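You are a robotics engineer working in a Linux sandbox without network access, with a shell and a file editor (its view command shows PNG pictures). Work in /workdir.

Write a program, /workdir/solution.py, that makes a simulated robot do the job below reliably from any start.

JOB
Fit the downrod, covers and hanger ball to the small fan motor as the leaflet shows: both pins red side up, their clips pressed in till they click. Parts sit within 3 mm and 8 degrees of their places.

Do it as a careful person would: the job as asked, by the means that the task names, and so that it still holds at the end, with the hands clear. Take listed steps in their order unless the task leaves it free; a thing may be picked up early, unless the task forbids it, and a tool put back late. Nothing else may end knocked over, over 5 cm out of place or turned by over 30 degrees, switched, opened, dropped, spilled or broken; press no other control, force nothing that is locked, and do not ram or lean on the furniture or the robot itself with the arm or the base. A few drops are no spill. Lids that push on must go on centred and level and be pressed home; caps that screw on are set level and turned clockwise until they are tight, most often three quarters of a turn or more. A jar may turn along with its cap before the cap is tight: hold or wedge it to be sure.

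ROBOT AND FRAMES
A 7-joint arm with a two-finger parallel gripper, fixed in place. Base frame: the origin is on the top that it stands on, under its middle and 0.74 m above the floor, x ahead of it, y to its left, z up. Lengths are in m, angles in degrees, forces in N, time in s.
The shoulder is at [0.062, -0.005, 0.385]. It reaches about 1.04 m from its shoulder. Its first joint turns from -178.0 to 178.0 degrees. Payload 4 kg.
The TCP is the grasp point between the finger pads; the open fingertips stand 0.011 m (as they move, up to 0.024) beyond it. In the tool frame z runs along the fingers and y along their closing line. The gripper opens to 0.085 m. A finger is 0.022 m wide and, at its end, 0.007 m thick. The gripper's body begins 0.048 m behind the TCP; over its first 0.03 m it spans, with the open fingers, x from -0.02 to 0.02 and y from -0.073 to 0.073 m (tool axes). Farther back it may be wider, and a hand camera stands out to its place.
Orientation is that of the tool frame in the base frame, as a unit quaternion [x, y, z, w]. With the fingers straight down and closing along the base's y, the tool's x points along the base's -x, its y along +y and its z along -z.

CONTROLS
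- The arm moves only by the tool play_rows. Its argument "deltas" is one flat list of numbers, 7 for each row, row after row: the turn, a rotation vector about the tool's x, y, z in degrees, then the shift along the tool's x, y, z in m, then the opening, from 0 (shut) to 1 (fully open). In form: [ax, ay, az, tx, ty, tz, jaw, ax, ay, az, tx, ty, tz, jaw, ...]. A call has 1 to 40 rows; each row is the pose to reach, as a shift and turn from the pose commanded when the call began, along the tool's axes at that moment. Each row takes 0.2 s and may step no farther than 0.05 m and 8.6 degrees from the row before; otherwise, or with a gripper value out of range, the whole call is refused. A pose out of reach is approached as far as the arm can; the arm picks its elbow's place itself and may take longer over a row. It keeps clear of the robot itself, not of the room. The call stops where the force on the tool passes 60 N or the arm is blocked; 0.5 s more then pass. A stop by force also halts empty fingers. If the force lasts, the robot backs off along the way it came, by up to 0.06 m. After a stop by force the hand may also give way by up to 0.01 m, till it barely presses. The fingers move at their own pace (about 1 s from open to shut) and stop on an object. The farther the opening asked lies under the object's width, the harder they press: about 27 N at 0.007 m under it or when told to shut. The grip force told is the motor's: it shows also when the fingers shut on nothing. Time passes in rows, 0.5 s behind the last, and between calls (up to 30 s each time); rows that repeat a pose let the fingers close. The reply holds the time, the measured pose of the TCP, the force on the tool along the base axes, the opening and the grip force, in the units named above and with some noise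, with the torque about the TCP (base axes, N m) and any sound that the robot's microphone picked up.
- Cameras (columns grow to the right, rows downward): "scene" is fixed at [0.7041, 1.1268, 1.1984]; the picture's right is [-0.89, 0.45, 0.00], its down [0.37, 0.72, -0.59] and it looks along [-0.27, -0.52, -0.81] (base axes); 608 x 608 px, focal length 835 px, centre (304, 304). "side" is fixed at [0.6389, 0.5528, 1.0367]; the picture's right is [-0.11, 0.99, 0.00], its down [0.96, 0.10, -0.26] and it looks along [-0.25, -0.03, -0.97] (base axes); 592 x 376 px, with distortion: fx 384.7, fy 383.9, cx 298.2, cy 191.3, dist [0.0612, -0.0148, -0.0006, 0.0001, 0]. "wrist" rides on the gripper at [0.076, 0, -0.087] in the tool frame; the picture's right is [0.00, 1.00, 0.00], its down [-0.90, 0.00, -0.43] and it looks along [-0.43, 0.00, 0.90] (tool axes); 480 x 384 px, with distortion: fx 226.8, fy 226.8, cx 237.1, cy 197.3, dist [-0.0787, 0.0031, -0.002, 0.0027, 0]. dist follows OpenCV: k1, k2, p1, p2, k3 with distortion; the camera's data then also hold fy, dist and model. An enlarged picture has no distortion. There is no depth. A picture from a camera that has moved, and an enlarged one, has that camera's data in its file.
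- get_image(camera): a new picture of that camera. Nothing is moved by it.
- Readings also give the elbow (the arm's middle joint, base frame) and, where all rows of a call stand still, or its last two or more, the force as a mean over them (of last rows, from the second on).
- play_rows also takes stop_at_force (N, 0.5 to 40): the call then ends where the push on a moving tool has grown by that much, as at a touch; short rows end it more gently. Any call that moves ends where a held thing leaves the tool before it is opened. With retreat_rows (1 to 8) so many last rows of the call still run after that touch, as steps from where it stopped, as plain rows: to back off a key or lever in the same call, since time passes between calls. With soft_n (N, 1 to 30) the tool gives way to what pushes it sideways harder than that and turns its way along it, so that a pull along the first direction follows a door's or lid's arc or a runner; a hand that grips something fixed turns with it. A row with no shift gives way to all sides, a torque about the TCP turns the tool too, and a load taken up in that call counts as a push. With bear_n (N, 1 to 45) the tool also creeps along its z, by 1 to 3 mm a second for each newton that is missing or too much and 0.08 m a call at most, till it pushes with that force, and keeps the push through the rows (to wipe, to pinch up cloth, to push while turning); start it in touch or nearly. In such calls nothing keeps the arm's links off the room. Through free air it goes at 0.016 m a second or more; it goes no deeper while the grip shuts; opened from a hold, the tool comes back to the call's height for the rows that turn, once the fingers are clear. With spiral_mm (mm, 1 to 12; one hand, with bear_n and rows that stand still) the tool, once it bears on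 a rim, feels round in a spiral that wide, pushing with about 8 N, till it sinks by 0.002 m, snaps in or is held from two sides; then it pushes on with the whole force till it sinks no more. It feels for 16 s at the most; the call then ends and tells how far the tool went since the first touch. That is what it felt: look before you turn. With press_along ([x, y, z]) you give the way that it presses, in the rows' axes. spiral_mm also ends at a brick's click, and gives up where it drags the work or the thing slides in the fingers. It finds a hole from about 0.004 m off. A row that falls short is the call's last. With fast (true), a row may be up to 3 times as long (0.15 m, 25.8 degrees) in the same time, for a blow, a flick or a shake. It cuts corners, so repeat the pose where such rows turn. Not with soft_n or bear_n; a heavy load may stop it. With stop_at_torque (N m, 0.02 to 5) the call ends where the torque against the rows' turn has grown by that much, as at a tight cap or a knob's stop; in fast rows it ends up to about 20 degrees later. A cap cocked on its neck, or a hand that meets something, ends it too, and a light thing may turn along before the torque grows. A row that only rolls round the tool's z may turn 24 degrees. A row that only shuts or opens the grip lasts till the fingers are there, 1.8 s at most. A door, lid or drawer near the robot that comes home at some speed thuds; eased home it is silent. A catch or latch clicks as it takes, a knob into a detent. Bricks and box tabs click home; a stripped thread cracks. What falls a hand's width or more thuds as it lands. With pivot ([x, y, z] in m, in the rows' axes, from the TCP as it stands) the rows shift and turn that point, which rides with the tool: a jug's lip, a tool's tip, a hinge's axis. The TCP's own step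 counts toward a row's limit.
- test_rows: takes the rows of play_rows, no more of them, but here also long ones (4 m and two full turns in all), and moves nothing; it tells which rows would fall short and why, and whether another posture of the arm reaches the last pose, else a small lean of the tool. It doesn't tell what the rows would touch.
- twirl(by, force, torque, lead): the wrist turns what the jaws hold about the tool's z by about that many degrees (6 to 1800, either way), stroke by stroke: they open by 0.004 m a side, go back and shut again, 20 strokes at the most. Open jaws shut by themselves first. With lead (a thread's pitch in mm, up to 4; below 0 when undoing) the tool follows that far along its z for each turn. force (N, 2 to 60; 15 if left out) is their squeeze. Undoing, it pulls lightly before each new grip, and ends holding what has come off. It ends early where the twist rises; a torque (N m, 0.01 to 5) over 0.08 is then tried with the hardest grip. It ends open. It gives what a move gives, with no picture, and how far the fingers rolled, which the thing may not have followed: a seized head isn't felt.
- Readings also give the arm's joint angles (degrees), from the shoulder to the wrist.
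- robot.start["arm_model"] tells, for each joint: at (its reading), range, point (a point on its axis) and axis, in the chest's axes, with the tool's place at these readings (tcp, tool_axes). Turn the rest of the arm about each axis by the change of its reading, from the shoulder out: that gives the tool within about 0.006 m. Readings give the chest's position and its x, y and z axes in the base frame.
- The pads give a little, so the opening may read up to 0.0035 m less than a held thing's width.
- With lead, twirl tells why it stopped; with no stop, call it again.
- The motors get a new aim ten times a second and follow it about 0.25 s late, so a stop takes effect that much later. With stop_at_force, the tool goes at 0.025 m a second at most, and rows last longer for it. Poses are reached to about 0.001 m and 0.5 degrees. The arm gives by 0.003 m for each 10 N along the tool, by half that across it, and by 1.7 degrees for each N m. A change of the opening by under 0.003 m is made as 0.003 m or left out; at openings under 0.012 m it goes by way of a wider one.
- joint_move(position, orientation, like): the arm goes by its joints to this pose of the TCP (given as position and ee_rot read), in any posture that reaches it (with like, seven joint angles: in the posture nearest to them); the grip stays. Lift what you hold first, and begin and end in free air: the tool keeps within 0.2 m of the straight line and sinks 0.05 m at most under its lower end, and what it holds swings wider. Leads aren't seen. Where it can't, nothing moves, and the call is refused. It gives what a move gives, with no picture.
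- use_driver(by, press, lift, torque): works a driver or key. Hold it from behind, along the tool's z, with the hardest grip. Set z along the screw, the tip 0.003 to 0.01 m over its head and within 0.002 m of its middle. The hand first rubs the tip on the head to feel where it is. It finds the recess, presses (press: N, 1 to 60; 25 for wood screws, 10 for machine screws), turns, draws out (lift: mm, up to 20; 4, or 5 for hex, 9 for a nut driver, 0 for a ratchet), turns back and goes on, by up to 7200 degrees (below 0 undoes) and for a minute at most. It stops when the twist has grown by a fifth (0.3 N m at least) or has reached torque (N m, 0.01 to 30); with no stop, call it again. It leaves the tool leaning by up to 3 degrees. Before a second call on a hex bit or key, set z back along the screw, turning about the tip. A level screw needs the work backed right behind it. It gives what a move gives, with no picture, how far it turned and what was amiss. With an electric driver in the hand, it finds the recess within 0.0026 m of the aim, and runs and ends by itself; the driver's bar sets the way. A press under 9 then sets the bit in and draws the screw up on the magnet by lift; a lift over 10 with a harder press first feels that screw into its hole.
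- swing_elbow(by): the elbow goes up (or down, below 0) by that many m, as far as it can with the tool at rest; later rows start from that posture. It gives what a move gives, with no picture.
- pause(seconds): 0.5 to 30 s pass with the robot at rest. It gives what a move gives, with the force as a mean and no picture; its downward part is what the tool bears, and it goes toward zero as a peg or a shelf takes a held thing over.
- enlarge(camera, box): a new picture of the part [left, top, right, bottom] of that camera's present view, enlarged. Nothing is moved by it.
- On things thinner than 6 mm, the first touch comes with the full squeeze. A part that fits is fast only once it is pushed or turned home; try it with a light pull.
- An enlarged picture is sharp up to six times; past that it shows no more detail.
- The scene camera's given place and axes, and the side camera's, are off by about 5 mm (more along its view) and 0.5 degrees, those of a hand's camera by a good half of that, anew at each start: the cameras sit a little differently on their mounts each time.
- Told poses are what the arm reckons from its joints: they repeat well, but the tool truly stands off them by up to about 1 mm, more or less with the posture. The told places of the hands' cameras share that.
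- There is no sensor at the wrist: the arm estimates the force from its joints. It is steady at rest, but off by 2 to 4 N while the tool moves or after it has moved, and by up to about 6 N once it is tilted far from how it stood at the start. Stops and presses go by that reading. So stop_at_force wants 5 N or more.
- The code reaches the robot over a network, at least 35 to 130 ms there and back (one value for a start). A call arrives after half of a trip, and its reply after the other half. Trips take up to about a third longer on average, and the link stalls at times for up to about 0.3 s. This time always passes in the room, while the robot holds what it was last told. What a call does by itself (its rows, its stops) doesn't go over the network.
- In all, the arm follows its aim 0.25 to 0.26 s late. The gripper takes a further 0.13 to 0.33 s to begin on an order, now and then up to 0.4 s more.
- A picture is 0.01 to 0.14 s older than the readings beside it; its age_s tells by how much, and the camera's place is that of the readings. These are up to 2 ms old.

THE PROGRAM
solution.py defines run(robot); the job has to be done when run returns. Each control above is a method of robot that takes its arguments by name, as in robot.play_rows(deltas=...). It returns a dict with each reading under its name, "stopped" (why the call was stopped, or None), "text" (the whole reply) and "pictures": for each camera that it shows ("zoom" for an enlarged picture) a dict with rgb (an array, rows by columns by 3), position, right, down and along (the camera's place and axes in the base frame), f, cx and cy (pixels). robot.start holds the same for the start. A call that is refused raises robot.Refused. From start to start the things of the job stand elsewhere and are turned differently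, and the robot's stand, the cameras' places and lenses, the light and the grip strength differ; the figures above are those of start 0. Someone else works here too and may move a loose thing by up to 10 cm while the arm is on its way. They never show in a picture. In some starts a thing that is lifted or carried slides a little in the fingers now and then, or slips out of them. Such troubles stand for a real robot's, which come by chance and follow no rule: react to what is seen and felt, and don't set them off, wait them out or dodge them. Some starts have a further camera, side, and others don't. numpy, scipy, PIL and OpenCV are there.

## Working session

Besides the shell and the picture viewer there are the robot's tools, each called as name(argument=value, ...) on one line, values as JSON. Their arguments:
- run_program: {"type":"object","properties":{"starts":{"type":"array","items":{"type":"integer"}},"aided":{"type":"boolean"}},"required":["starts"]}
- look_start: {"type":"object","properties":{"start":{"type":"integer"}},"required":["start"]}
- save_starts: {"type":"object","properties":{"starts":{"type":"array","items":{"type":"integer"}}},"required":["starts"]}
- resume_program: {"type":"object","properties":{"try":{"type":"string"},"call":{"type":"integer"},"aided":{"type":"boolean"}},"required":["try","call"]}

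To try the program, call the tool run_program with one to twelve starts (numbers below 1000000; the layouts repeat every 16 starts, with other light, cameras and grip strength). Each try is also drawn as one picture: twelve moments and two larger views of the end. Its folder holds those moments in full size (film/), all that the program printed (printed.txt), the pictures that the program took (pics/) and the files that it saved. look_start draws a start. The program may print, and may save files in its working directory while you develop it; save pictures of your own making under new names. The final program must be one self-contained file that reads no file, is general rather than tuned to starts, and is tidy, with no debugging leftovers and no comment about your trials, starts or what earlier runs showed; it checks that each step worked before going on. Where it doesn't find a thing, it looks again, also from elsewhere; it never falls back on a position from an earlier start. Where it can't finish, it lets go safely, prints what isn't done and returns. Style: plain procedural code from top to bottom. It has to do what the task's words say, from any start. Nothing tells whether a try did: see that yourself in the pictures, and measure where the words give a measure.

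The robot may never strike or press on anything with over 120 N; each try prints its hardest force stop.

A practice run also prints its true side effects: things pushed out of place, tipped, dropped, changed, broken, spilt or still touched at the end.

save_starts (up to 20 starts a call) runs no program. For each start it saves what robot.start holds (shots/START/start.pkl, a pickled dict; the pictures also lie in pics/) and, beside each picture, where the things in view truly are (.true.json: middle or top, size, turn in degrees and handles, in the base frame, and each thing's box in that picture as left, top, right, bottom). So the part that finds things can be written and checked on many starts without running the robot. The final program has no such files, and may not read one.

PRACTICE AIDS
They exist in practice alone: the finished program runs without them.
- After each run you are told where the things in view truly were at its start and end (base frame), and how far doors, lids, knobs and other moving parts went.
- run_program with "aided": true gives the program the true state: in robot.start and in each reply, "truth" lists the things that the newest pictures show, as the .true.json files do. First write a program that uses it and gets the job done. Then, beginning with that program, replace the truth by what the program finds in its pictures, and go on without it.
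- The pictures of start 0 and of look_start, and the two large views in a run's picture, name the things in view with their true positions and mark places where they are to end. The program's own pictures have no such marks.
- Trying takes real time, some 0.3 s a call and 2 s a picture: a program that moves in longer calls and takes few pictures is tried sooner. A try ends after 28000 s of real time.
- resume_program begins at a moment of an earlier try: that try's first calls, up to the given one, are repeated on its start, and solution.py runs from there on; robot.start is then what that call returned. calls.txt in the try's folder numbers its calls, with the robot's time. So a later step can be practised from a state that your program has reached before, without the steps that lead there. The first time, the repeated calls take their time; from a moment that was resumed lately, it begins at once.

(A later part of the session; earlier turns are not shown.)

run_program(starts=[128,129,130,131,132,133,134,135,136,137,140,143])

```text
start 128: the program ran to its end; ended at 547 s after 354 calls; force stops 0; side effects: none; picture: runs/017_start128/film.png
truly, at the start (base frame, m): short downrod middle [0.217, 0.665, 0.085], turned 115.0 degrees; cross pin middle [0.151, 0.723, 0.012], turned -53.0 degrees; coupling cover middle [0.302, 0.675, 0.053], turned 2.0 degrees; trim ring middle [0.382, 0.227, 0.014], turned -148.0 degrees; white canopy middle [0.219, 0.284, 0.035], turned -157.0 degrees; hanger ball middle [0.227, 0.765, 0.035], turned 60.0 degrees; cross pin middle [0.487, 0.557, 0.01], turned 171.0 degrees; downrod leaflet middle [0.002, 0.454, 0.133], turned 88.0 degrees; small fan motor middle [0.282, 0.49, 0.066], turned 90.0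 degrees
truly, at the end (base frame, m): short downrod middle [0.282, 0.49, 0.167], turned 90.0 degrees; cross pin middle [0.282, 0.49, 0.107], turned 90.0 degrees; coupling cover middle [0.282, 0.491, 0.126], turned 6.0 degrees; trim ring middle [0.382, 0.227, 0.014], turned -148.0 degrees; white canopy middle [0.219, 0.284, 0.035], turned -157.0 degrees; hanger ball middle [0.227, 0.765, 0.035], turned 60.0 degrees; cross pin middle [0.487, 0.556, 0.01], turned 171.0 degrees; small fan motor middle [0.282, 0.49, 0.066], turned 90.0 degrees; green kit board middle [0.312, 0.49, 0.017], turned 90.0 degrees; downrod leaflet middle [0.002, 0.454, 0.133], turned 88.0 degrees
Trying again: the arm found no clear way.
Stopped: there is no way to take the ring. Not fitted: ring, canopy, ball, upper pin, upper clip.

start 129: the program ran to its end; ended at 869 s after 589 calls; force stops 0; side effects: none; picture: runs/017_start129/film.png
truly, at the start (base frame, m): short downrod middle [0.615, -0.167, 0.085], turned 25.0 degrees; cross pin middle [0.452, -0.389, 0.014], turned 156.0 degrees; coupling cover middle [0.787, -0.363, 0.053], turned -99.0 degrees; trim ring middle [0.28, -0.405, 0.014], turned 96.0 degrees; white canopy middle [0.205, -0.197, 0.035], turned 0.0 degrees; hanger ball middle [0.715, -0.177, 0.035], turned -30.0 degrees; cross pin middle [0.732, -0.257, 0.014], turned 51.0 degrees; small fan motor middle [0.44, -0.232, 0.066], turned 0.0 degrees; green kit board middle [0.44, -0.262, 0.017], turned 0.0 degrees
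truly, at the end (base frame, m): short downrod middle [0.44, -0.232, 0.167], turned 0.0 degrees; cross pin middle [0.44, -0.232, 0.227], turned 0.0 degrees; coupling cover middle [0.439, -0.232, 0.126], turned -159.0 degrees; trim ring middle [0.439, -0.233, 0.149], turned 127.0 degrees; white canopy middle [0.439, -0.232, 0.181], turned 134.0 degrees; hanger ball middle [0.439, -0.232, 0.22], turned 0.0 degrees; cross pin middle [0.441, -0.232, 0.107], turned 0.0 degrees; spring clip middle [0.42, -0.229, 0.237], turned 1.0 degrees; small fan motor middle [0.44, -0.232, 0.066], turned 0.0 degrees; green kit board middle [0.44, -0.262, 0.017], turned 0.0 degrees; downrod leaflet middle [0.454, 0.046, 0.133], turned 5.0 degrees
No longer seen to sit right: ball.

start 130: the program ran to its end; ended at 976 s after 636 calls; force stops 0; side effects: none; picture: runs/017_start130/film.png
truly, at the start (base frame, m): short downrod middle [0.385, -0.183, 0.085], turned -155.0 degrees; cross pin middle [0.222, -0.157, 0.014], turned -80.0 degrees; coupling cover middle [0.367, 0.004, 0.053], turned -107.0 degrees; trim ring middle [0.884, 0.056, 0.014], turned 13.0 degrees; white canopy middle [0.782, -0.199, 0.035], turned -85.0 degrees; hanger ball middle [0.285, -0.173, 0.035], turned 150.0 degrees; cross pin middle [0.629, 0.037, 0.014], turned -99.0 degrees; spring clip middle [0.764, -0.006, 0.034], turned -180.0 degrees; spring clip middle [0.704, -0.006, 0.034], turned -180.0 degrees; small fan motor middle [0.56, -0.118, 0.066], turned 180.0 degrees; green kit board middle [0.56, -0.088, 0.017], turned 180.0 degrees
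truly, at the end (base frame, m): short downrod middle [0.551, -0.117, 0.167], turned 180.0 degrees; cross pin middle [0.55, -0.117, 0.107], turned -180.0 degrees; coupling cover middle [0.552, -0.117, 0.126], turned 164.0 degrees; trim ring middle [0.552, -0.117, 0.149], turned 0.0 degrees; white canopy middle [0.552, -0.117, 0.181], turned -85.0 degrees; hanger ball middle [0.552, -0.118, 0.22], turned 180.0 degrees; cross pin middle [0.551, -0.117, 0.227], turned 180.0 degrees; spring clip middle [0.572, -0.121, 0.237], turned 179.0 degrees; small fan motor middle [0.552, -0.117, 0.066], turned -179.0 degrees; green kit board middle [0.552, -0.088, 0.017], turned -179.0 degrees; downrod leaflet middle [0.59, -0.391, 0.133], turned 178.0 degrees
Trying again: the upper clip slipped out of the fingers.
No longer seen to sit right: cover, ring, ball.

start 131: the program ran to its end; ended at 988 s after 648 calls; force stops 0; side effects: none; picture: runs/017_start131/film.png
truly, at the start (base frame, m): short downrod middle [0.553, 0.317, 0.085], turned 70.0 degrees; cross pin middle [0.66, 0.051, 0.005], turned 47.0 degrees; coupling cover middle [0.785, 0.234, 0.053], turned -162.0 degrees; trim ring middle [0.538, -0.064, 0.013], turned 180.0 degrees; white canopy middle [0.306, -0.032, 0.035], turned -25.0 degrees; hanger ball middle [0.631, 0.381, 0.035], turned 15.0 degrees; cross pin middle [0.68, 0.349, 0.014], turned 36.0 degrees; downrod leaflet middle [0.264, 0.308, 0.133], turned 42.0 degrees
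truly, at the end (base frame, m): short downrod middle [0.475, 0.146, 0.167], turned 46.0 degrees; cross pin middle [0.475, 0.146, 0.227], turned 46.0 degrees; coupling cover middle [0.475, 0.145, 0.126], turned 139.0 degrees; trim ring middle [0.474, 0.145, 0.149], turned 180.0 degrees; white canopy middle [0.475, 0.145, 0.181], turned 112.0 degrees; hanger ball middle [0.474, 0.146, 0.22], turned 46.0 degrees; cross pin middle [0.475, 0.147, 0.107], turned 45.0 degrees; spring clip middle [0.458, 0.134, 0.237], turned 44.0 degrees; small fan motor middle [0.475, 0.146, 0.066], turned 45.0 degrees; green kit board middle [0.496, 0.126, 0.017], turned 45.0 degrees; downrod leaflet middle [0.264, 0.308, 0.133], turned 42.0 degrees
Trying again: the canopy is not seen where it was.

start 132: the program ran to its end; ended at 918 s after 632 calls; force stops 0; side effects: none; picture: runs/017_start132/film.png
truly, at the start (base frame, m): short downrod middle [0.588, 0.352, 0.085], turned 70.0 degrees; cross pin middle [0.663, 0.5, 0.014], turned -45.0 degrees; coupling cover middle [0.776, 0.198, 0.053], turned -172.0 degrees; trim ring middle [0.542, -0.068, 0.012], turned -85.0 degrees; white canopy middle [0.332, -0.085, 0.035], turned 135.0 degrees; hanger ball middle [0.666, 0.416, 0.035], turned 15.0 degrees; cross pin middle [0.704, 0.112, 0.013], turned 158.0 degrees; small fan motor middle [0.51, 0.183, 0.066], turned 45.0 degrees; green kit board middle [0.532, 0.161, 0.017], turned 45.0 degrees; downrod leaflet middle [0.305, 0.38, 0.133], turned 49.0 degrees
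truly, at the end (base frame, m): short downrod middle [0.509, 0.18, 0.167], turned 45.0 degrees; cross pin middle [0.603, 0.494, 0.005], turned -123.0 degrees; coupling cover middle [0.509, 0.181, 0.126], turned -170.0 degrees; trim ring middle [0.51, 0.181, 0.149], turned -72.0 degrees; white canopy middle [0.509, 0.181, 0.181], turned -69.0 degrees; hanger ball middle [0.509, 0.18, 0.22], turned 43.0 degrees; cross pin middle [0.509, 0.18, 0.107], turned 45.0 degrees; downrod leaflet middle [0.305, 0.38, 0.133], turned 49.0 degrees
Trying again: the upper pin slipped out of the fingers.
Stopped: there is no way to take the upper pin. Not fitted: upper pin, upper clip.

start 133: the program ran to its end; ended at 701 s after 441 calls; force stops 0; side effects: none; picture: runs/017_start133/film.png
truly, at the start (base frame, m): short downrod middle [0.588, 0.282, 0.085], turned 70.0 degrees; cross pin middle [0.589, 0.347, 0.014], turned 33.0 degrees; coupling cover middle [0.824, 0.292, 0.053], turned 8.0 degrees; trim ring middle [0.232, -0.176, 0.005], turned 54.0 degrees; white canopy middle [0.303, -0.006, 0.035], turned -169.0 degrees; hanger ball middle [0.666, 0.345, 0.035], turned 15.0 degrees; cross pin middle [0.765, 0.092, 0.011], turned 10.0 degrees; small fan motor middle [0.511, 0.112, 0.066], turned 45.0 degrees; green kit board middle [0.532, 0.091, 0.017], turned 45.0 degrees
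truly, at the end (base frame, m): short downrod middle [0.511, 0.112, 0.167], turned 46.0 degrees; coupling cover middle [0.511, 0.111, 0.126], turned -23.0 degrees; trim ring middle [0.511, 0.111, 0.149], turned -127.0 degrees; white canopy middle [0.511, 0.111, 0.181], turned -49.0 degrees; hanger ball middle [0.51, 0.112, 0.22], turned 46.0 degrees; cross pin middle [0.765, 0.092, 0.011], turned 12.0 degrees; downrod leaflet middle [0.333, 0.325, 0.133], turned 49.0 degrees; small fan motor middle [0.511, 0.112, 0.066], turned 45.0 degrees
Trying again: the upper pin is not seen where it was.
Stopped: there is no way to take the upper pin. Not fitted: upper pin, upper clip.

start 134: the program ran to its end; ended at 895 s after 610 calls; force stops 0; side effects: none; picture: runs/017_start134/film.png
truly, at the start (base frame, m): short downrod middle [0.588, 0.282, 0.085], turned 70.0 degrees; cross pin middle [0.623, 0.254, 0.014], turned 51.0 degrees; coupling cover middle [0.783, 0.294, 0.053], turned 81.0 degrees; trim ring middle [0.487, -0.166, 0.014], turned -86.0 degrees; white canopy middle [0.34, -0.049, 0.035], turned 3.0 degrees; hanger ball middle [0.666, 0.345, 0.035], turned 15.0 degrees; cross pin middle [0.615, 0.017, 0.014], turned -162.0 degrees; small fan motor middle [0.511, 0.112, 0.066], turned 45.0 degrees; green kit board middle [0.532, 0.091, 0.017], turned 45.0 degrees
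truly, at the end (base frame, m): short downrod middle [0.511, 0.111, 0.167], turned 44.0 degrees; cross pin middle [0.511, 0.112, 0.107], turned 45.0 degrees; coupling cover middle [0.511, 0.111, 0.126], turned 52.0 degrees; trim ring middle [0.511, 0.111, 0.149], turned -41.0 degrees; white canopy middle [0.51, 0.111, 0.181], turned 142.0 degrees; hanger ball middle [0.51, 0.111, 0.22], turned 45.0 degrees; cross pin middle [0.51, 0.111, 0.227], turned 45.0 degrees; spring clip middle [0.494, 0.099, 0.237], turned 44.0 degrees; small fan motor middle [0.511, 0.112, 0.066], turned 45.0 degrees; green kit board middle [0.532, 0.091, 0.017], turned 45.0 degrees; downrod leaflet middle [0.323, 0.327, 0.133], turned 53.0 degrees

start 135: the program ran to its end; ended at 814 s after 592 calls; force stops 0; side effects: none; picture: runs/017_start135/film.png
truly, at the start (base frame, m): short downrod middle [0.217, 0.615, 0.085], turned 115.0 degrees; cross pin middle [0.278, 0.588, 0.014], turned -106.0 degrees; coupling cover middle [0.47, 0.771, 0.051], turned 128.0 degrees; trim ring middle [0.481, 0.341, 0.012], turned -15.0 degrees; white canopy middle [0.318, 0.097, 0.035], turned -140.0 degrees; hanger ball middle [0.227, 0.715, 0.035], turned 60.0 degrees; cross pin middle [0.369, 0.649, 0.014], turned -32.0 degrees; downrod leaflet middle [0.006, 0.464, 0.133], turned 85.0 degrees; small fan motor middle [0.282, 0.44, 0.066], turned 90.0 degrees; green kit board middle [0.312, 0.44, 0.017], turned 90.0 degrees
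truly, at the end (base frame, m): short downrod middle [0.283, 0.439, 0.167], turned 90.0 degrees; cross pin middle [0.282, 0.44, 0.107], turned 90.0 degrees; coupling cover middle [0.283, 0.438, 0.126], turned 128.0 degrees; trim ring middle [0.283, 0.438, 0.149], turned 31.0 degrees; white canopy middle [0.282, 0.438, 0.181], turned 12.0 degrees; hanger ball middle [0.283, 0.438, 0.22], turned 91.0 degrees; cross pin middle [0.283, 0.438, 0.227], turned 90.0 degrees; spring clip middle [0.279, 0.417, 0.237], turned 91.0 degrees; small fan motor middle [0.282, 0.439, 0.066], turned 90.0 degrees; green kit board middle [0.312, 0.44, 0.017], turned 90.0 degrees; downrod leaflet middle [0.006, 0.464, 0.133], turned 85.0 degrees

start 136: the program ran to its end; ended at 1125 s after 759 calls; force stops 0; side effects: none; picture: runs/017_start136/film.png
truly, at the start (base frame, m): short downrod middle [0.588, 0.352, 0.085], turned 70.0 degrees; cross pin middle [0.858, 0.34, 0.013], turned -85.0 degrees; coupling cover middle [0.714, 0.211, 0.053], turned 40.0 degrees; trim ring middle [0.344, -0.121, 0.014], turned 112.0 degrees; white canopy middle [0.329, 0.07, 0.035], turned -12.0 degrees; hanger ball middle [0.666, 0.416, 0.035], turned 15.0 degrees; cross pin middle [0.814, 0.232, 0.016], turned -45.0 degrees; spring clip middle [0.487, 0.001, 0.034], turned 45.0 degrees; downrod leaflet middle [0.306, 0.363, 0.133], turned 39.0 degrees; small fan motor middle [0.51, 0.183, 0.066], turned 45.0 degrees; green kit board middle [0.532, 0.161, 0.017], turned 45.0 degrees
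truly, at the end (base frame, m): short downrod middle [0.511, 0.183, 0.167], turned 44.0 degrees; cross pin middle [0.511, 0.183, 0.107], turned 45.0 degrees; coupling cover middle [0.511, 0.182, 0.126], turned 81.0 degrees; trim ring middle [0.512, 0.183, 0.149], turned 113.0 degrees; white canopy middle [0.512, 0.182, 0.181], turned 110.0 degrees; hanger ball middle [0.511, 0.183, 0.22], turned 44.0 degrees; cross pin middle [0.511, 0.183, 0.227], turned 44.0 degrees; spring clip middle [0.494, 0.171, 0.237], turned 46.0 degrees; small fan motor middle [0.511, 0.182, 0.066], turned 45.0 degrees; green kit board middle [0.532, 0.161, 0.017], turned 45.0 degrees; downrod leaflet middle [0.306, 0.363, 0.133], turned 39.0 degrees

start 137: the program ran to its end; ended at 1113 s after 660 calls; force stops 0; side effects: none; picture: runs/017_start137/film.png
truly, at the start (base frame, m): short downrod middle [0.588, 0.352, 0.085], turned 70.0 degrees; cross pin middle [0.622, 0.039, 0.014], turned -137.0 degrees; coupling cover middle [0.825, 0.349, 0.053], turned 66.0 degrees; trim ring middle [0.499, -0.078, 0.014], turned 12.0 degrees; white canopy middle [0.339, 0.073, 0.035], turned -35.0 degrees; hanger ball middle [0.666, 0.416, 0.035], turned 15.0 degrees; cross pin middle [0.556, -0.021, 0.012], turned -31.0 degrees; small fan motor middle [0.51, 0.183, 0.066], turned 45.0 degrees; green kit board middle [0.532, 0.161, 0.017], turned 45.0 degrees
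truly, at the end (base frame, m): short downrod middle [0.511, 0.183, 0.167], turned 45.0 degrees; cross pin middle [0.511, 0.183, 0.107], turned 45.0 degrees; coupling cover middle [0.511, 0.182, 0.126], turned 51.0 degrees; trim ring middle [0.511, 0.183, 0.149], turned 102.0 degrees; white canopy middle [0.511, 0.181, 0.181], turned 85.0 degrees; hanger ball middle [0.511, 0.183, 0.22], turned 45.0 degrees; cross pin middle [0.567, -0.012, 0.012], turned -30.0 degrees; spring clip middle [0.445, -0.041, 0.034], turned 45.0 degrees; green kit board middle [0.532, 0.161, 0.017], turned 45.0 degrees; small fan motor middle [0.511, 0.183, 0.066], turned 45.0 degrees
Trying again: the lower pin slipped out of the fingers.
Trying again: the lower pin slipped out of the fingers.
Trying again: the arm found no clear way.
Stopped: there is no way to take the upper pin. Not fitted: upper pin, upper clip.

start 140: the program ran to its end; ended at 857 s after 598 calls; force stops 0; side effects: none; picture: runs/017_start140/film.png
truly, at the start (base frame, m): short downrod middle [0.402, 0.143, 0.085], turned -110.0 degrees; cross pin middle [0.404, 0.088, 0.014], turned -35.0 degrees; coupling cover middle [0.269, 0.34, 0.053], turned 136.0 degrees; trim ring middle [0.33, 0.441, 0.012], turned 18.0 degrees; white canopy middle [0.658, 0.407, 0.035], turned 48.0 degrees; hanger ball middle [0.324, 0.079, 0.035], turned -165.0 degrees; cross pin middle [0.423, 0.448, 0.014], turned -139.0 degrees; spring clip middle [0.545, 0.536, 0.034], turned -135.0 degrees; small fan motor middle [0.479, 0.312, 0.066], turned -135.0 degrees; green kit board middle [0.458, 0.334, 0.017], turned -135.0 degrees; downrod leaflet middle [0.653, 0.105, 0.133], turned -130.0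 degrees
truly, at the end (base frame, m): short downrod middle [0.48, 0.312, 0.167], turned -135.0 degrees; coupling cover middle [0.479, 0.312, 0.126], turned 47.0 degrees; trim ring middle [0.479, 0.312, 0.149], turned -24.0 degrees; white canopy middle [0.48, 0.313, 0.181], turned 33.0 degrees; hanger ball middle [0.48, 0.312, 0.22], turned -134.0 degrees; cross pin middle [0.48, 0.312, 0.227], turned -135.0 degrees; spring clip middle [0.496, 0.325, 0.237], turned -134.0 degrees; small fan motor middle [0.48, 0.312, 0.066], turned -135.0 degrees; green kit board middle [0.458, 0.334, 0.017], turned -135.0 degrees; downrod leaflet middle [0.653, 0.105, 0.133], turned -130.0 degrees

start 143: the program ran to its end; ended at 848 s after 582 calls; force stops 0; side effects: none; picture: runs/017_start143/film.png
truly, at the start (base frame, m): short downrod middle [0.217, 0.615, 0.085], turned 115.0 degrees; cross pin middle [0.479, 0.691, 0.01], turned 155.0 degrees; coupling cover middle [0.455, 0.435, 0.053], turned 102.0 degrees; trim ring middle [0.237, 0.222, 0.014], turned 110.0 degrees; white canopy middle [0.278, 0.088, 0.035], turned 89.0 degrees; hanger ball middle [0.227, 0.715, 0.035], turned 60.0 degrees; cross pin middle [0.39, 0.697, 0.014], turned 2.0 degrees; spring clip middle [0.394, 0.236, 0.034], turned 90.0 degrees; spring clip middle [0.394, 0.296, 0.034], turned 90.0 degrees; small fan motor middle [0.282, 0.44, 0.066], turned 90.0 degrees; green kit board middle [0.312, 0.44, 0.017], turned 90.0 degrees; downrod leaflet middle [0.02, 0.475, 0.133], turned 93.0 degrees
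truly, at the end (base frame, m): short downrod middle [0.282, 0.44, 0.167], turned 90.0 degrees; cross pin middle [0.282, 0.441, 0.227], turned 90.0 degrees; coupling cover middle [0.283, 0.439, 0.126], turned 118.0 degrees; trim ring middle [0.283, 0.439, 0.149], turned -11.0 degrees; white canopy middle [0.282, 0.44, 0.181], turned 13.0 degrees; hanger ball middle [0.282, 0.44, 0.22], turned 91.0 degrees; cross pin middle [0.282, 0.44, 0.107], turned 90.0 degrees; spring clip middle [0.279, 0.421, 0.237], turned 88.0 degrees; small fan motor middle [0.282, 0.44, 0.066], turned 90.0 degrees; green kit board middle [0.312, 0.44, 0.017], turned 90.0 degrees; downrod leaflet middle [0.02, 0.475, 0.133], turned 93.0 degrees
```

```bash
cd /workdir && cat t/trace.py && cat lg.py && ls runs/017_start128 | head -20 && du -sh runs; df -h /workdir | tail -1
```

```text
# ======== development tracing
import pickle, time, traceback
np.set_printoptions(precision=1, suppress=True, linewidth=200)
_log = [None]; _n = [0]; _t0 = time.time()
def log(*a):
    if _log[0] is None: _log[0] = open('log.txt', 'a', buffering=1)
    print(*a, file=_log[0])
def pose_text(T):
    return '%s %s' % (np.round(T[:3, 3], 1), np.round(Rotation.from_matrix(T[:3, :3]).as_euler('ZYX', degrees=True), 1))
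def in_kit(T):
    return inverse(kit()) @ T if 'motor' in things else T
class Traced:
    def __init__(s, robot): s.r = robot; s.start = robot.start; s.Refused = robot.Refused; s.n = 0
    def __getattr__(s, name):
        def call(**k):
            extra = {a: b for a, b in k.items() if a not in ('deltas', 'position', 'orientation', 'like')}
            try: r = getattr(s.r, name)(**k)
            except s.Refused as e:
                log('  REFUSED', name, e, np.round(k.get('like', 0))); raise
            s.n += 1
            if 'position' in r:
                T = shift(1000 * np.array(r['position'])); T[:3, :3] = Rotation.from_quat(r['ee_rot']).as_matrix()
                known = ('stopped', 'text', 't', 'position', 'ee_rot', 'force', 'wrist_torque', 'width', 'grasp_force', 'joint angles', 'elbow', "joints allow a turn about the tool's z of", 'chest position', 'chest axes', 'truth', 'pictures')
                log(' #%d' % s.n, name[:5], extra or '', 't', r['t'], pose_text(in_kit(T)), 'F', in_kit(np.eye(4))[:3, :3] @ r['force'], 'w', round(r['width'] * 1000, 1), ('STOP ' + r['stopped'][11:50]) if r['stopped'] else '', {a: b for a, b in r.items() if a not in known and a != 'mean force' and not a.startswith('stopped')} or '', np.round(r['joint angles']).astype(int) if name == 'joint_move' else '')
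            else: log(' #%d' % s.n, name, k.get('camera', r['text'][:200]))
            if 'truth' in r: rig['truth'] = r['truth']
            return r
        return call
_make_view = make_view
def make_view(picture, camera):
    v = _make_view(picture, camera); _n[0] += 1; v['id'] = _n[0]
    with open('view%03d.pkl' % _n[0], 'wb') as f:
        pickle.dump(dict(picture={k: (cv2.imencode('.png', np.asarray(x).astype(np.uint8))[1] if k == 'rgb' else x) for k, x in picture.items()}, camera=camera, joints=rig['joints'], arm=rig['arm'], tool=rig['tool'], width=rig['width'], mount=rig['mount'], drift=rig['drift'], call=getattr(rig['robot'], 'n', 0),
                         lens={k: l['T'] for k, l in rig['lens'].items()}, things={k: (t['T'], t['held']) for k, t in things.items()}, truth=rig.get('truth')), f)
    log('   view', _n[0], camera)
    return v

def checkpoint(label):
    n = rig['robot'].n
    state = dict(rig={k: v for k, v in rig.items() if k != 'robot' and not isinstance(k, tuple)}, things={k: {a: b for a, b in t.items() if a != 'shape'} for k, t in things.items()}, n=n, view=_n[0])
    pickle.dump(state, open('state%03d.pkl' % n, 'wb')); log('==== checkpoint', label, 'call', n)
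def restore(robot, run, n):
    state = pickle.load(open('/workdir/runs/%s/state%03d.pkl' % (run, n), 'rb'))
    rig.clear(); things.clear(); rig.update(state['rig'], robot=Traced(robot)); rig['robot'].n = state['n']; _n[0] = state['view']
    for k, t in state['things'].items(): things[k] = dict(t, shape=SHAPES[k.split()[-1]])
    log('restored', run, n, 'off by', np.array(robot.start['position']) * 1000 - rig['tool'][:3, 3] if 'position' in robot.start else '')

def _wrap(name, after):
    f = globals()[name]
    def g(*a, **k):
        t = time.process_time(); before = {n: th['T'] for n, th in things.items()}
        r = f(*a, **k); after(r, before, time.process_time() - t, *a, **k); return r
    globals()[name] = g
_last = {}
_wrap('fit', lambda r, b, t, *a, **k: _last.update(found=r.round(2).tolist()))
def _obs(r, before, t, views, free, fixed=()):
    log('OBSERVE', 'ok' if r > SEEN else 'BAD', free, list(fixed), '%.2f' % r, _last['found'][:2], 'drift', pose_text(rig['drift']))
    for n in free:
        m = ''
        if n in SEATS and SEATS[n][0] in things and misfit(n)[1] < 40: m = 'misfit %s' % np.round(misfit(n), 1)
        log('     ', n, 'change', pose_text(inverse(before[n]) @ things[n]['T']), 'now', pose_text(in_kit(pose_of(n))), m)
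_wrap('observe', _obs)
def _lik(r, before, t, views, name, guesses):
    log('LIKELIEST', name, 'of', len(guesses), 'q %.2f colour %.2f' % r[:2], pose_text(inverse(things[name]['T']) @ r[2]['T'] if r[2]['held'] else in_kit(r[2]['T'])), 'cpu %.0f' % t)
_wrap('likeliest', _lik)
_wrap('recognise', lambda r, b, t, name, T, fallen=None: log('RECOGNISE', name, r, fallen, pose_text(in_kit(T)), 'cpu %.0f' % t))
_wrap('finds_it_slid', lambda r, b, t, name: log('SLID?', name, r))
_wrap('stations_of', lambda r, b, t, name: log('STATIONS', name, np.round(r[:2]).tolist()) if 'clip' in name else None)
_wrap('shows_clip', lambda r, b, t, name, s: log('shows', s[0], r))
def _plan(r, before, t, name, goals, relay=True):
    log('PLAN', name, 'cpu %.0f' % t, None if r is None else (pose_text(r[0]['T']), 'cost %.0f' % r[0]['cost'], 'place ' + pose_text(in_kit(r[2])) if r[2] is not None else 'direct short %.0f roll %.0f' % (r[1]['short'], r[1]['roll'])))
_wrap('plan_taking', _plan)
_wrap('calibrate', lambda *a: log('CALIBRATE', _last['found'], pose_text(rig['lens']['wrist']['T'])))
_wrap('calibrate_scene_camera', lambda *a: log('SCENE', _last['found'], pose_text(rig['lens']['scene']['T'])))
_wrap('survey', lambda *a: checkpoint('survey'))
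def _done(r, b, t, name):
    log('DONE', name, np.round(misfit(name), 1), pose_text(in_kit(pose_of(name)))); rig['done'] = rig.get('done', []) + [name]; checkpoint(name)
_wrap('fit_part', _done)
def _announce(name):
    f = globals()[name]
    def g(*a, **k):
        log('>>', name, *[x for x in a if isinstance(x, (str, float, int))]); return f(*a, **k)
    globals()[name] = g
for _f in ('pick', 'lift', 'lay_down', 'bring_in', 'slide_home', 'click_home', 'let_go', 'recover', 'put_aside', 'inspect_pin', 'find_hole', 'press_down', 'roll_upright', 'stand_tall', 'search'): _announce(_f)
def _trouble(self, *a): log('TROUBLE', *a); Exception.__init__(self, *a)
Trouble.__init__ = _trouble
# lg.py run pattern before after [nth]: compact log excerpt
import sys,re
L=[l.rstrip() for l in open(f'runs/{sys.argv[1]}/log.txt')]
out=[]
for l in L:
    if re.match(r' #\d+ (enlarge|get_image|pause)',l): continue
    if l.startswith('   view'):
        if out and out[-1].startswith('v'): out[-1]+=' '+l.split()[1]
        else: out.append('v'+l.split()[1])
        continue
    l=re.sub(r"\{'stop_at_force': (\d+)\}",r'S\1',l); l=re.sub(r'\s+',' ',l).replace('[ ','[').replace(' ]',']').replace('play_ ','').replace('. ',' ').replace('.]',']')
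    out.append(l.strip())
hits=[i for i,l in enumerate(out) if re.search(sys.argv[2],l)]
i=hits[int(sys.argv[5]) if len(sys.argv)>5 else 0]
print('\n'.join(l[:190] for l in out[max(0,i-int(sys.argv[3])):i+int(sys.argv[4])+1]))
calls.txt
film
film.png
log.txt
pics
printed.txt
solution.py
state050.pkl
state088.pkl
state178.pkl
state242.pkl
state336.pkl
view001.pkl
view002.pkl
view003.pkl
view004.pkl
view005.pkl
view006.pkl
view007.pkl
view008.pkl
4.2G	runs
/dev/vda        252G  5.7G   76G   7% /
```

```bash
cd /workdir && for s in 128 132 133 137; do echo "=== $s"; grep -n -E "TROUBLE|PLAN|DONE|END" runs/017_start$s/log.txt | cut -c1-220; done
```

```text
=== 128
95:PLAN rod cpu 3 ('[  0.    0.  148.5] [  0.   0. 180.]', 'cost 0', 'direct short 0 roll 0')
171:DONE rod [-0.2  0.5  0.4] [ 0.5  0.1 90.8] [ 0.4 -0.2  0. ]
173:PLAN lower pin cpu 0 None
174:PLAN lower pin cpu 0 None
175:PLAN lower pin cpu 1 None
176:PLAN lower pin cpu 1 None
177:PLAN lower pin cpu 1 ('[18.6  0.  18.6] [  0.  18. 180.]', 'cost -8', 'direct short 14 roll 0')
311:PLAN lower pin cpu 1 ('[20.9  0.  16.8] [  0.  25. 180.]', 'cost -6', 'direct short 0 roll 0')
384:DONE lower pin [-0.1  0.4  2.9] [ 15.9   0.  106.6] [-0.1  0.2  2.9]
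386:PLAN lower clip cpu 8 ('[-0.  25.8 47.5] [ 90.  32. 180.]', 'cost 22', 'direct short 0 roll 0')
520:DONE lower clip [0.1 0.3 0.2] [-20.1   0.3  96.4] [-0.3  0.1  0.1]
522:PLAN cover cpu 8 ('[-4.6 -8.  87.5] [ 60. -50. 180.]', 'cost 8', 'direct short 0 roll 0')
593:TROUBLE the arm found no clear way
625:PLAN cover cpu 7 ('[ 4.6 -8.  87.5] [ 120.  -50. -180.]', 'cost 8', 'direct short 0 roll 0')
715:DONE cover [-0.2  1.2  0.4] [ 1.8  0.1 81.5] [ 0.3 -0.5 -0.1]
717:PLAN ring cpu 4 None
718:PLAN ring cpu 6 None
719:TROUBLE there is no way to take the ring
721:END real 1068
=== 132
95:PLAN rod cpu 3 ('[  0.    0.  148.5] [  0.   0. 180.]', 'cost 0', 'direct short 0 roll 0')
171:DONE rod [-0.5  0.6  0.2] [-0.5 -0.4 90.5] [ 0.2 -0.   0. ]
173:PLAN lower pin cpu 1 None
174:PLAN lower pin cpu 1 ('[20.9  0.  16.8] [  0.  25. 180.]', 'cost -6', 'direct short 0 roll 0')
542:DONE lower pin [-0.2  0.8  0.9] [ 16.   -1.  106.4] [ 1.2 -0.4  0.1]
544:PLAN lower clip cpu 6 ('[-0.  26.8 49. ] [ 90.  32. 180.]', 'cost 26', 'direct short 0 roll 0')
727:PLAN lower pin cpu 2 ('[20.9  0.  20.1] [  0.  25. 180.]', 'cost 6', 'direct short 0 roll 0')
797:DONE lower pin [-1.4  1.7  1.6] [ 14.1  -0.5 105.3] [ 1.  -0.1 -1.5]
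799:DONE lower clip [-7.5  7.4  7. ] [-19.7  -8.   87.9] [ 1.2 -0.1 -6.9]
801:PLAN cover cpu 10 ('[-7.1 -1.9 88.6] [ 15. -42. 180.]', 'cost 0', 'direct short 0 roll 0')
883:DONE cover [0.1 0.9 0.6] [-1.2 -0.  81.9] [ 0.5 -0.2  0. ]
885:PLAN ring cpu 6 ('[-5.6  1.5 23.2] [-15. -44. 180.]', 'cost 0', 'direct short 0 roll 0')
973:DONE ring [0.1 0.6 0.6] [ -0.6  -0.7 144. ] [0.3 0.3 0.1]
975:PLAN canopy cpu 5 ('[61.4 -0.  61.9] [-90.   0. 164.]', 'cost 0', 'direct short 0 roll 0')
1069:DONE canopy [0.4 0.8 1.2] [ -1.8   1.4 154.5] [ 0.9 -0.6  1. ]
1071:PLAN ball cpu 8 ('[ 2.6 -0.7 53.5] [165. -12. 180.]', 'cost 12', 'direct short 0 roll 0')
1248:PLAN ball cpu 3 ('[ 0.   0.  53.8] [-30.   0. 180.]', 'cost 0', 'direct short 0 roll 0')
1300:DONE ball [0.3 1.3 1.5] [ -2.3  -0.5 195.1] [-1.6  0.2  0.3]
1302:PLAN upper pin cpu 3 None
1303:PLAN upper pin cpu 7 ('[  5.5 -19.8  21.2] [ 90. -45. 180.]', 'cost 24', 'place [  81.3 -155.8   16.5] [-85.1  -6.6  -0. ]')
1336:TROUBLE the upper pin slipped out of the fingers
1353:PLAN upper pin cpu 0 None
1354:PLAN upper pin cpu 1 None
1355:PLAN upper pin cpu 0 None
1356:PLAN upper pin cpu 1 None
1357:TROUBLE there is no way to take the upper pin
1359:END real 1896
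=== 133
95:PLAN rod cpu 3 ('[  0.    0.  148.5] [  0.   0. 180.]', 'cost 0', 'direct short 0 roll 0')
171:DONE rod [0.2 0.1 0.2] [-0.1 -0.1 91.2] [-0.2  0.  -0.1]
173:PLAN lower pin cpu 1 None
174:PLAN lower pin cpu 1 None
175:PLAN lower pin cpu 5 None
176:PLAN lower pin cpu 8 ('[11.5  0.  24.7] [  0.   0. 180.]', 'cost 0', 'place [  81.4 -155.8   16.5] [-84.9  -6.6  -0. ]')
237:PLAN lower pin cpu 2 ('[20.9  0.  18.5] [  0.  25. 180.]', 'cost 0', 'direct short 0 roll 0')
405:DONE lower pin [-0.5  0.8  1.5] [ 15.8  -0.1 106.2] [-0.4 -0.5  1.3]
407:PLAN lower clip cpu 5 ('[ 0.  24.8 49. ] [-90. -32. 180.]', 'cost 21', 'direct short 0 roll 0')
541:DONE lower clip [0.3 0.3 1.6] [-20.   -0.2  96.8] [-1.3 -0.  -0.9]
543:PLAN cover cpu 7 ('[-7.1 -1.9 88.6] [ 15. -42. 180.]', 'cost 0', 'direct short 0 roll 0')
627:DONE cover [-0.6  0.5  0.3] [-0.  -0.6 81.5] [ 0.1 -0.3 -0.2]
629:PLAN ring cpu 8 ('[ 4.1  4.1 23.2] [-135.  -44.  180.]', 'cost 0', 'direct short 0 roll 0')
721:DONE ring [0.1 0.5 0.3] [ -0.4  -0.6 143.7] [-0.1  0.3  0. ]
723:PLAN canopy cpu 7 ('[59.3 15.9 61.9] [-75.  -0. 164.]', 'cost 0', 'direct short 0 roll 0')
819:DONE canopy [0.7 0.6 1.2] [  0.4  -0.2 154.6] [-0.  -1.2  0.4]
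821:PLAN ball cpu 3 ('[-0.  -0.  53.8] [180.   0. 180.]', 'cost 0', 'direct short 0 roll 0')
904:DONE ball [-0.1  0.8  0.8] [ -0.8   0.4 195. ] [1.3 0.5 0.1]
906:PLAN upper pin cpu 5 ('[11.5  0.  26.2] [  0.   0. 180.]', 'cost 6', 'direct short 0 roll 0')
918:TROUBLE the upper pin is not seen where it was
935:PLAN upper pin cpu 0 None
936:PLAN upper pin cpu 1 None
937:PLAN upper pin cpu 0 None
938:PLAN upper pin cpu 1 None
939:TROUBLE there is no way to take the upper pin
941:END real 1285
=== 137
114:PLAN rod cpu 3 ('[  0.    0.  148.5] [  0.   0. 180.]', 'cost 0', 'direct short 0 roll 0')
208:DONE rod [-0.2  0.5  0.5] [ 0.2 -0.4 90.8] [ 0.5 -0.1 -0.1]
210:PLAN lower pin cpu 1 ('[20.9  0.  16.8] [  0.  25. 180.]', 'cost -6', 'direct short 0 roll 0')
235:TROUBLE the lower pin slipped out of the fingers
253:PLAN lower pin cpu 0 None
254:PLAN lower pin cpu 1 ('[20.9  0.  20.1] [  0.  25. 180.]', 'cost 6', 'direct short 0 roll 0')
278:TROUBLE the lower pin slipped out of the fingers
295:PLAN lower pin cpu 0 None
296:PLAN lower pin cpu 0 None
297:PLAN lower pin cpu 35 ('[ 11.5   0.  -26.2] [-180.    0.    0.]', 'cost 6', 'place [  87.3 -125.9   17.2] [  62.5    5.4 -177.9]')
351:PLAN lower pin cpu 0 None
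352:PLAN lower pin cpu 0 None
353:PLAN lower pin cpu 30 ('[-26.1  -0.  -24. ] [180. -35.   0.]', 'cost 58', 'place [  80. -140.   20.] [177.5  90.  122.5]')
412:PLAN lower pin cpu 0 None
413:PLAN lower pin cpu 0 None
414:PLAN lower pin cpu 2 ('[-34.9   0.   20.7] [  0. -55. 180.]', 'cost 58', 'place [  93.  -130.9   16.5] [35.  -6.6  0. ]')
470:PLAN lower pin cpu 1 ('[20.9  0.  18.5] [  0.  25. 180.]', 'cost 0', 'direct short 0 roll 0')
489:PLAN lower pin cpu 1 ('[20.9  0.  20.1] [  0.  25. 180.]', 'cost 6', 'direct short 0 roll 0')
670:DONE lower pin [0.5 0.4 0.3] [ 16.9  -0.5 106.9] [ 0.3  0.3 -0.1]
672:PLAN lower clip cpu 8 ('[-0.  25.8 47.5] [ 90.  32. 180.]', 'cost 22', 'direct short 0 roll 0')
806:DONE lower clip [0.7 0.3 0.9] [-19.9   0.   97. ] [-0.   0.4  0.7]
808:PLAN cover cpu 9 ('[-6.4 -3.7 88.6] [ 30. -42. 180.]', 'cost 0', 'direct short 0 roll 0')
840:PLAN cover cpu 4 ('[-5.9  3.3 91.6] [ -30.2  -42.3 -179.7]', 'cost 0', 'direct short 0 roll 0')
893:DONE cover [0.1 0.4 0.1] [ 0.5 -0.4 82.2] [ 0.3 -0.1 -0.1]
895:PLAN ring cpu 5 ('[-4.1  4.1 23.2] [-45. -44. 180.]', 'cost 0', 'direct short 0 roll 0')
983:DONE ring [0.2 0.6 0.7] [  0.5   0.2 144.2] [0.4 0.3 0.3]
985:PLAN canopy cpu 5 ('[53.1 30.7 61.9] [-60.   0. 164.]', 'cost 0', 'direct short 0 roll 0')
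1080:DONE canopy [0.8 1.4 0.9] [ -0.1  -1.7 154.8] [-0.1 -1.   0.3]
1082:PLAN ball cpu 7 ('[-2.6  0.7 53.5] [-15. -12. 180.]', 'cost 12', 'direct short 0 roll 0')
1165:TROUBLE the arm found no clear way
1196:PLAN ball cpu 4 ('[ 0.   0.  53.8] [-15.   0. 180.]', 'cost 0', 'direct short 0 roll 0')
1296:DONE ball [0.3 1.  0.3] [ -0.    0.6 195.2] [-0.3  0.2  0.1]
1298:PLAN upper pin cpu 0 None
1299:PLAN upper pin cpu 7 ('[11.5 21.7 -0. ] [ 0.  0. 90.]', 'cost -12', 'place [ -81.9 -155.8   16.1] [-96.7   4.3  92.2]')
1311:PLAN upper pin cpu 0 None
1312:PLAN upper pin cpu 56 None
1313:PLAN upper pin cpu 0 None
1314:PLAN upper pin cpu 49 None
1315:TROUBLE there is no way to take the upper pin
1317:END real 2127
```

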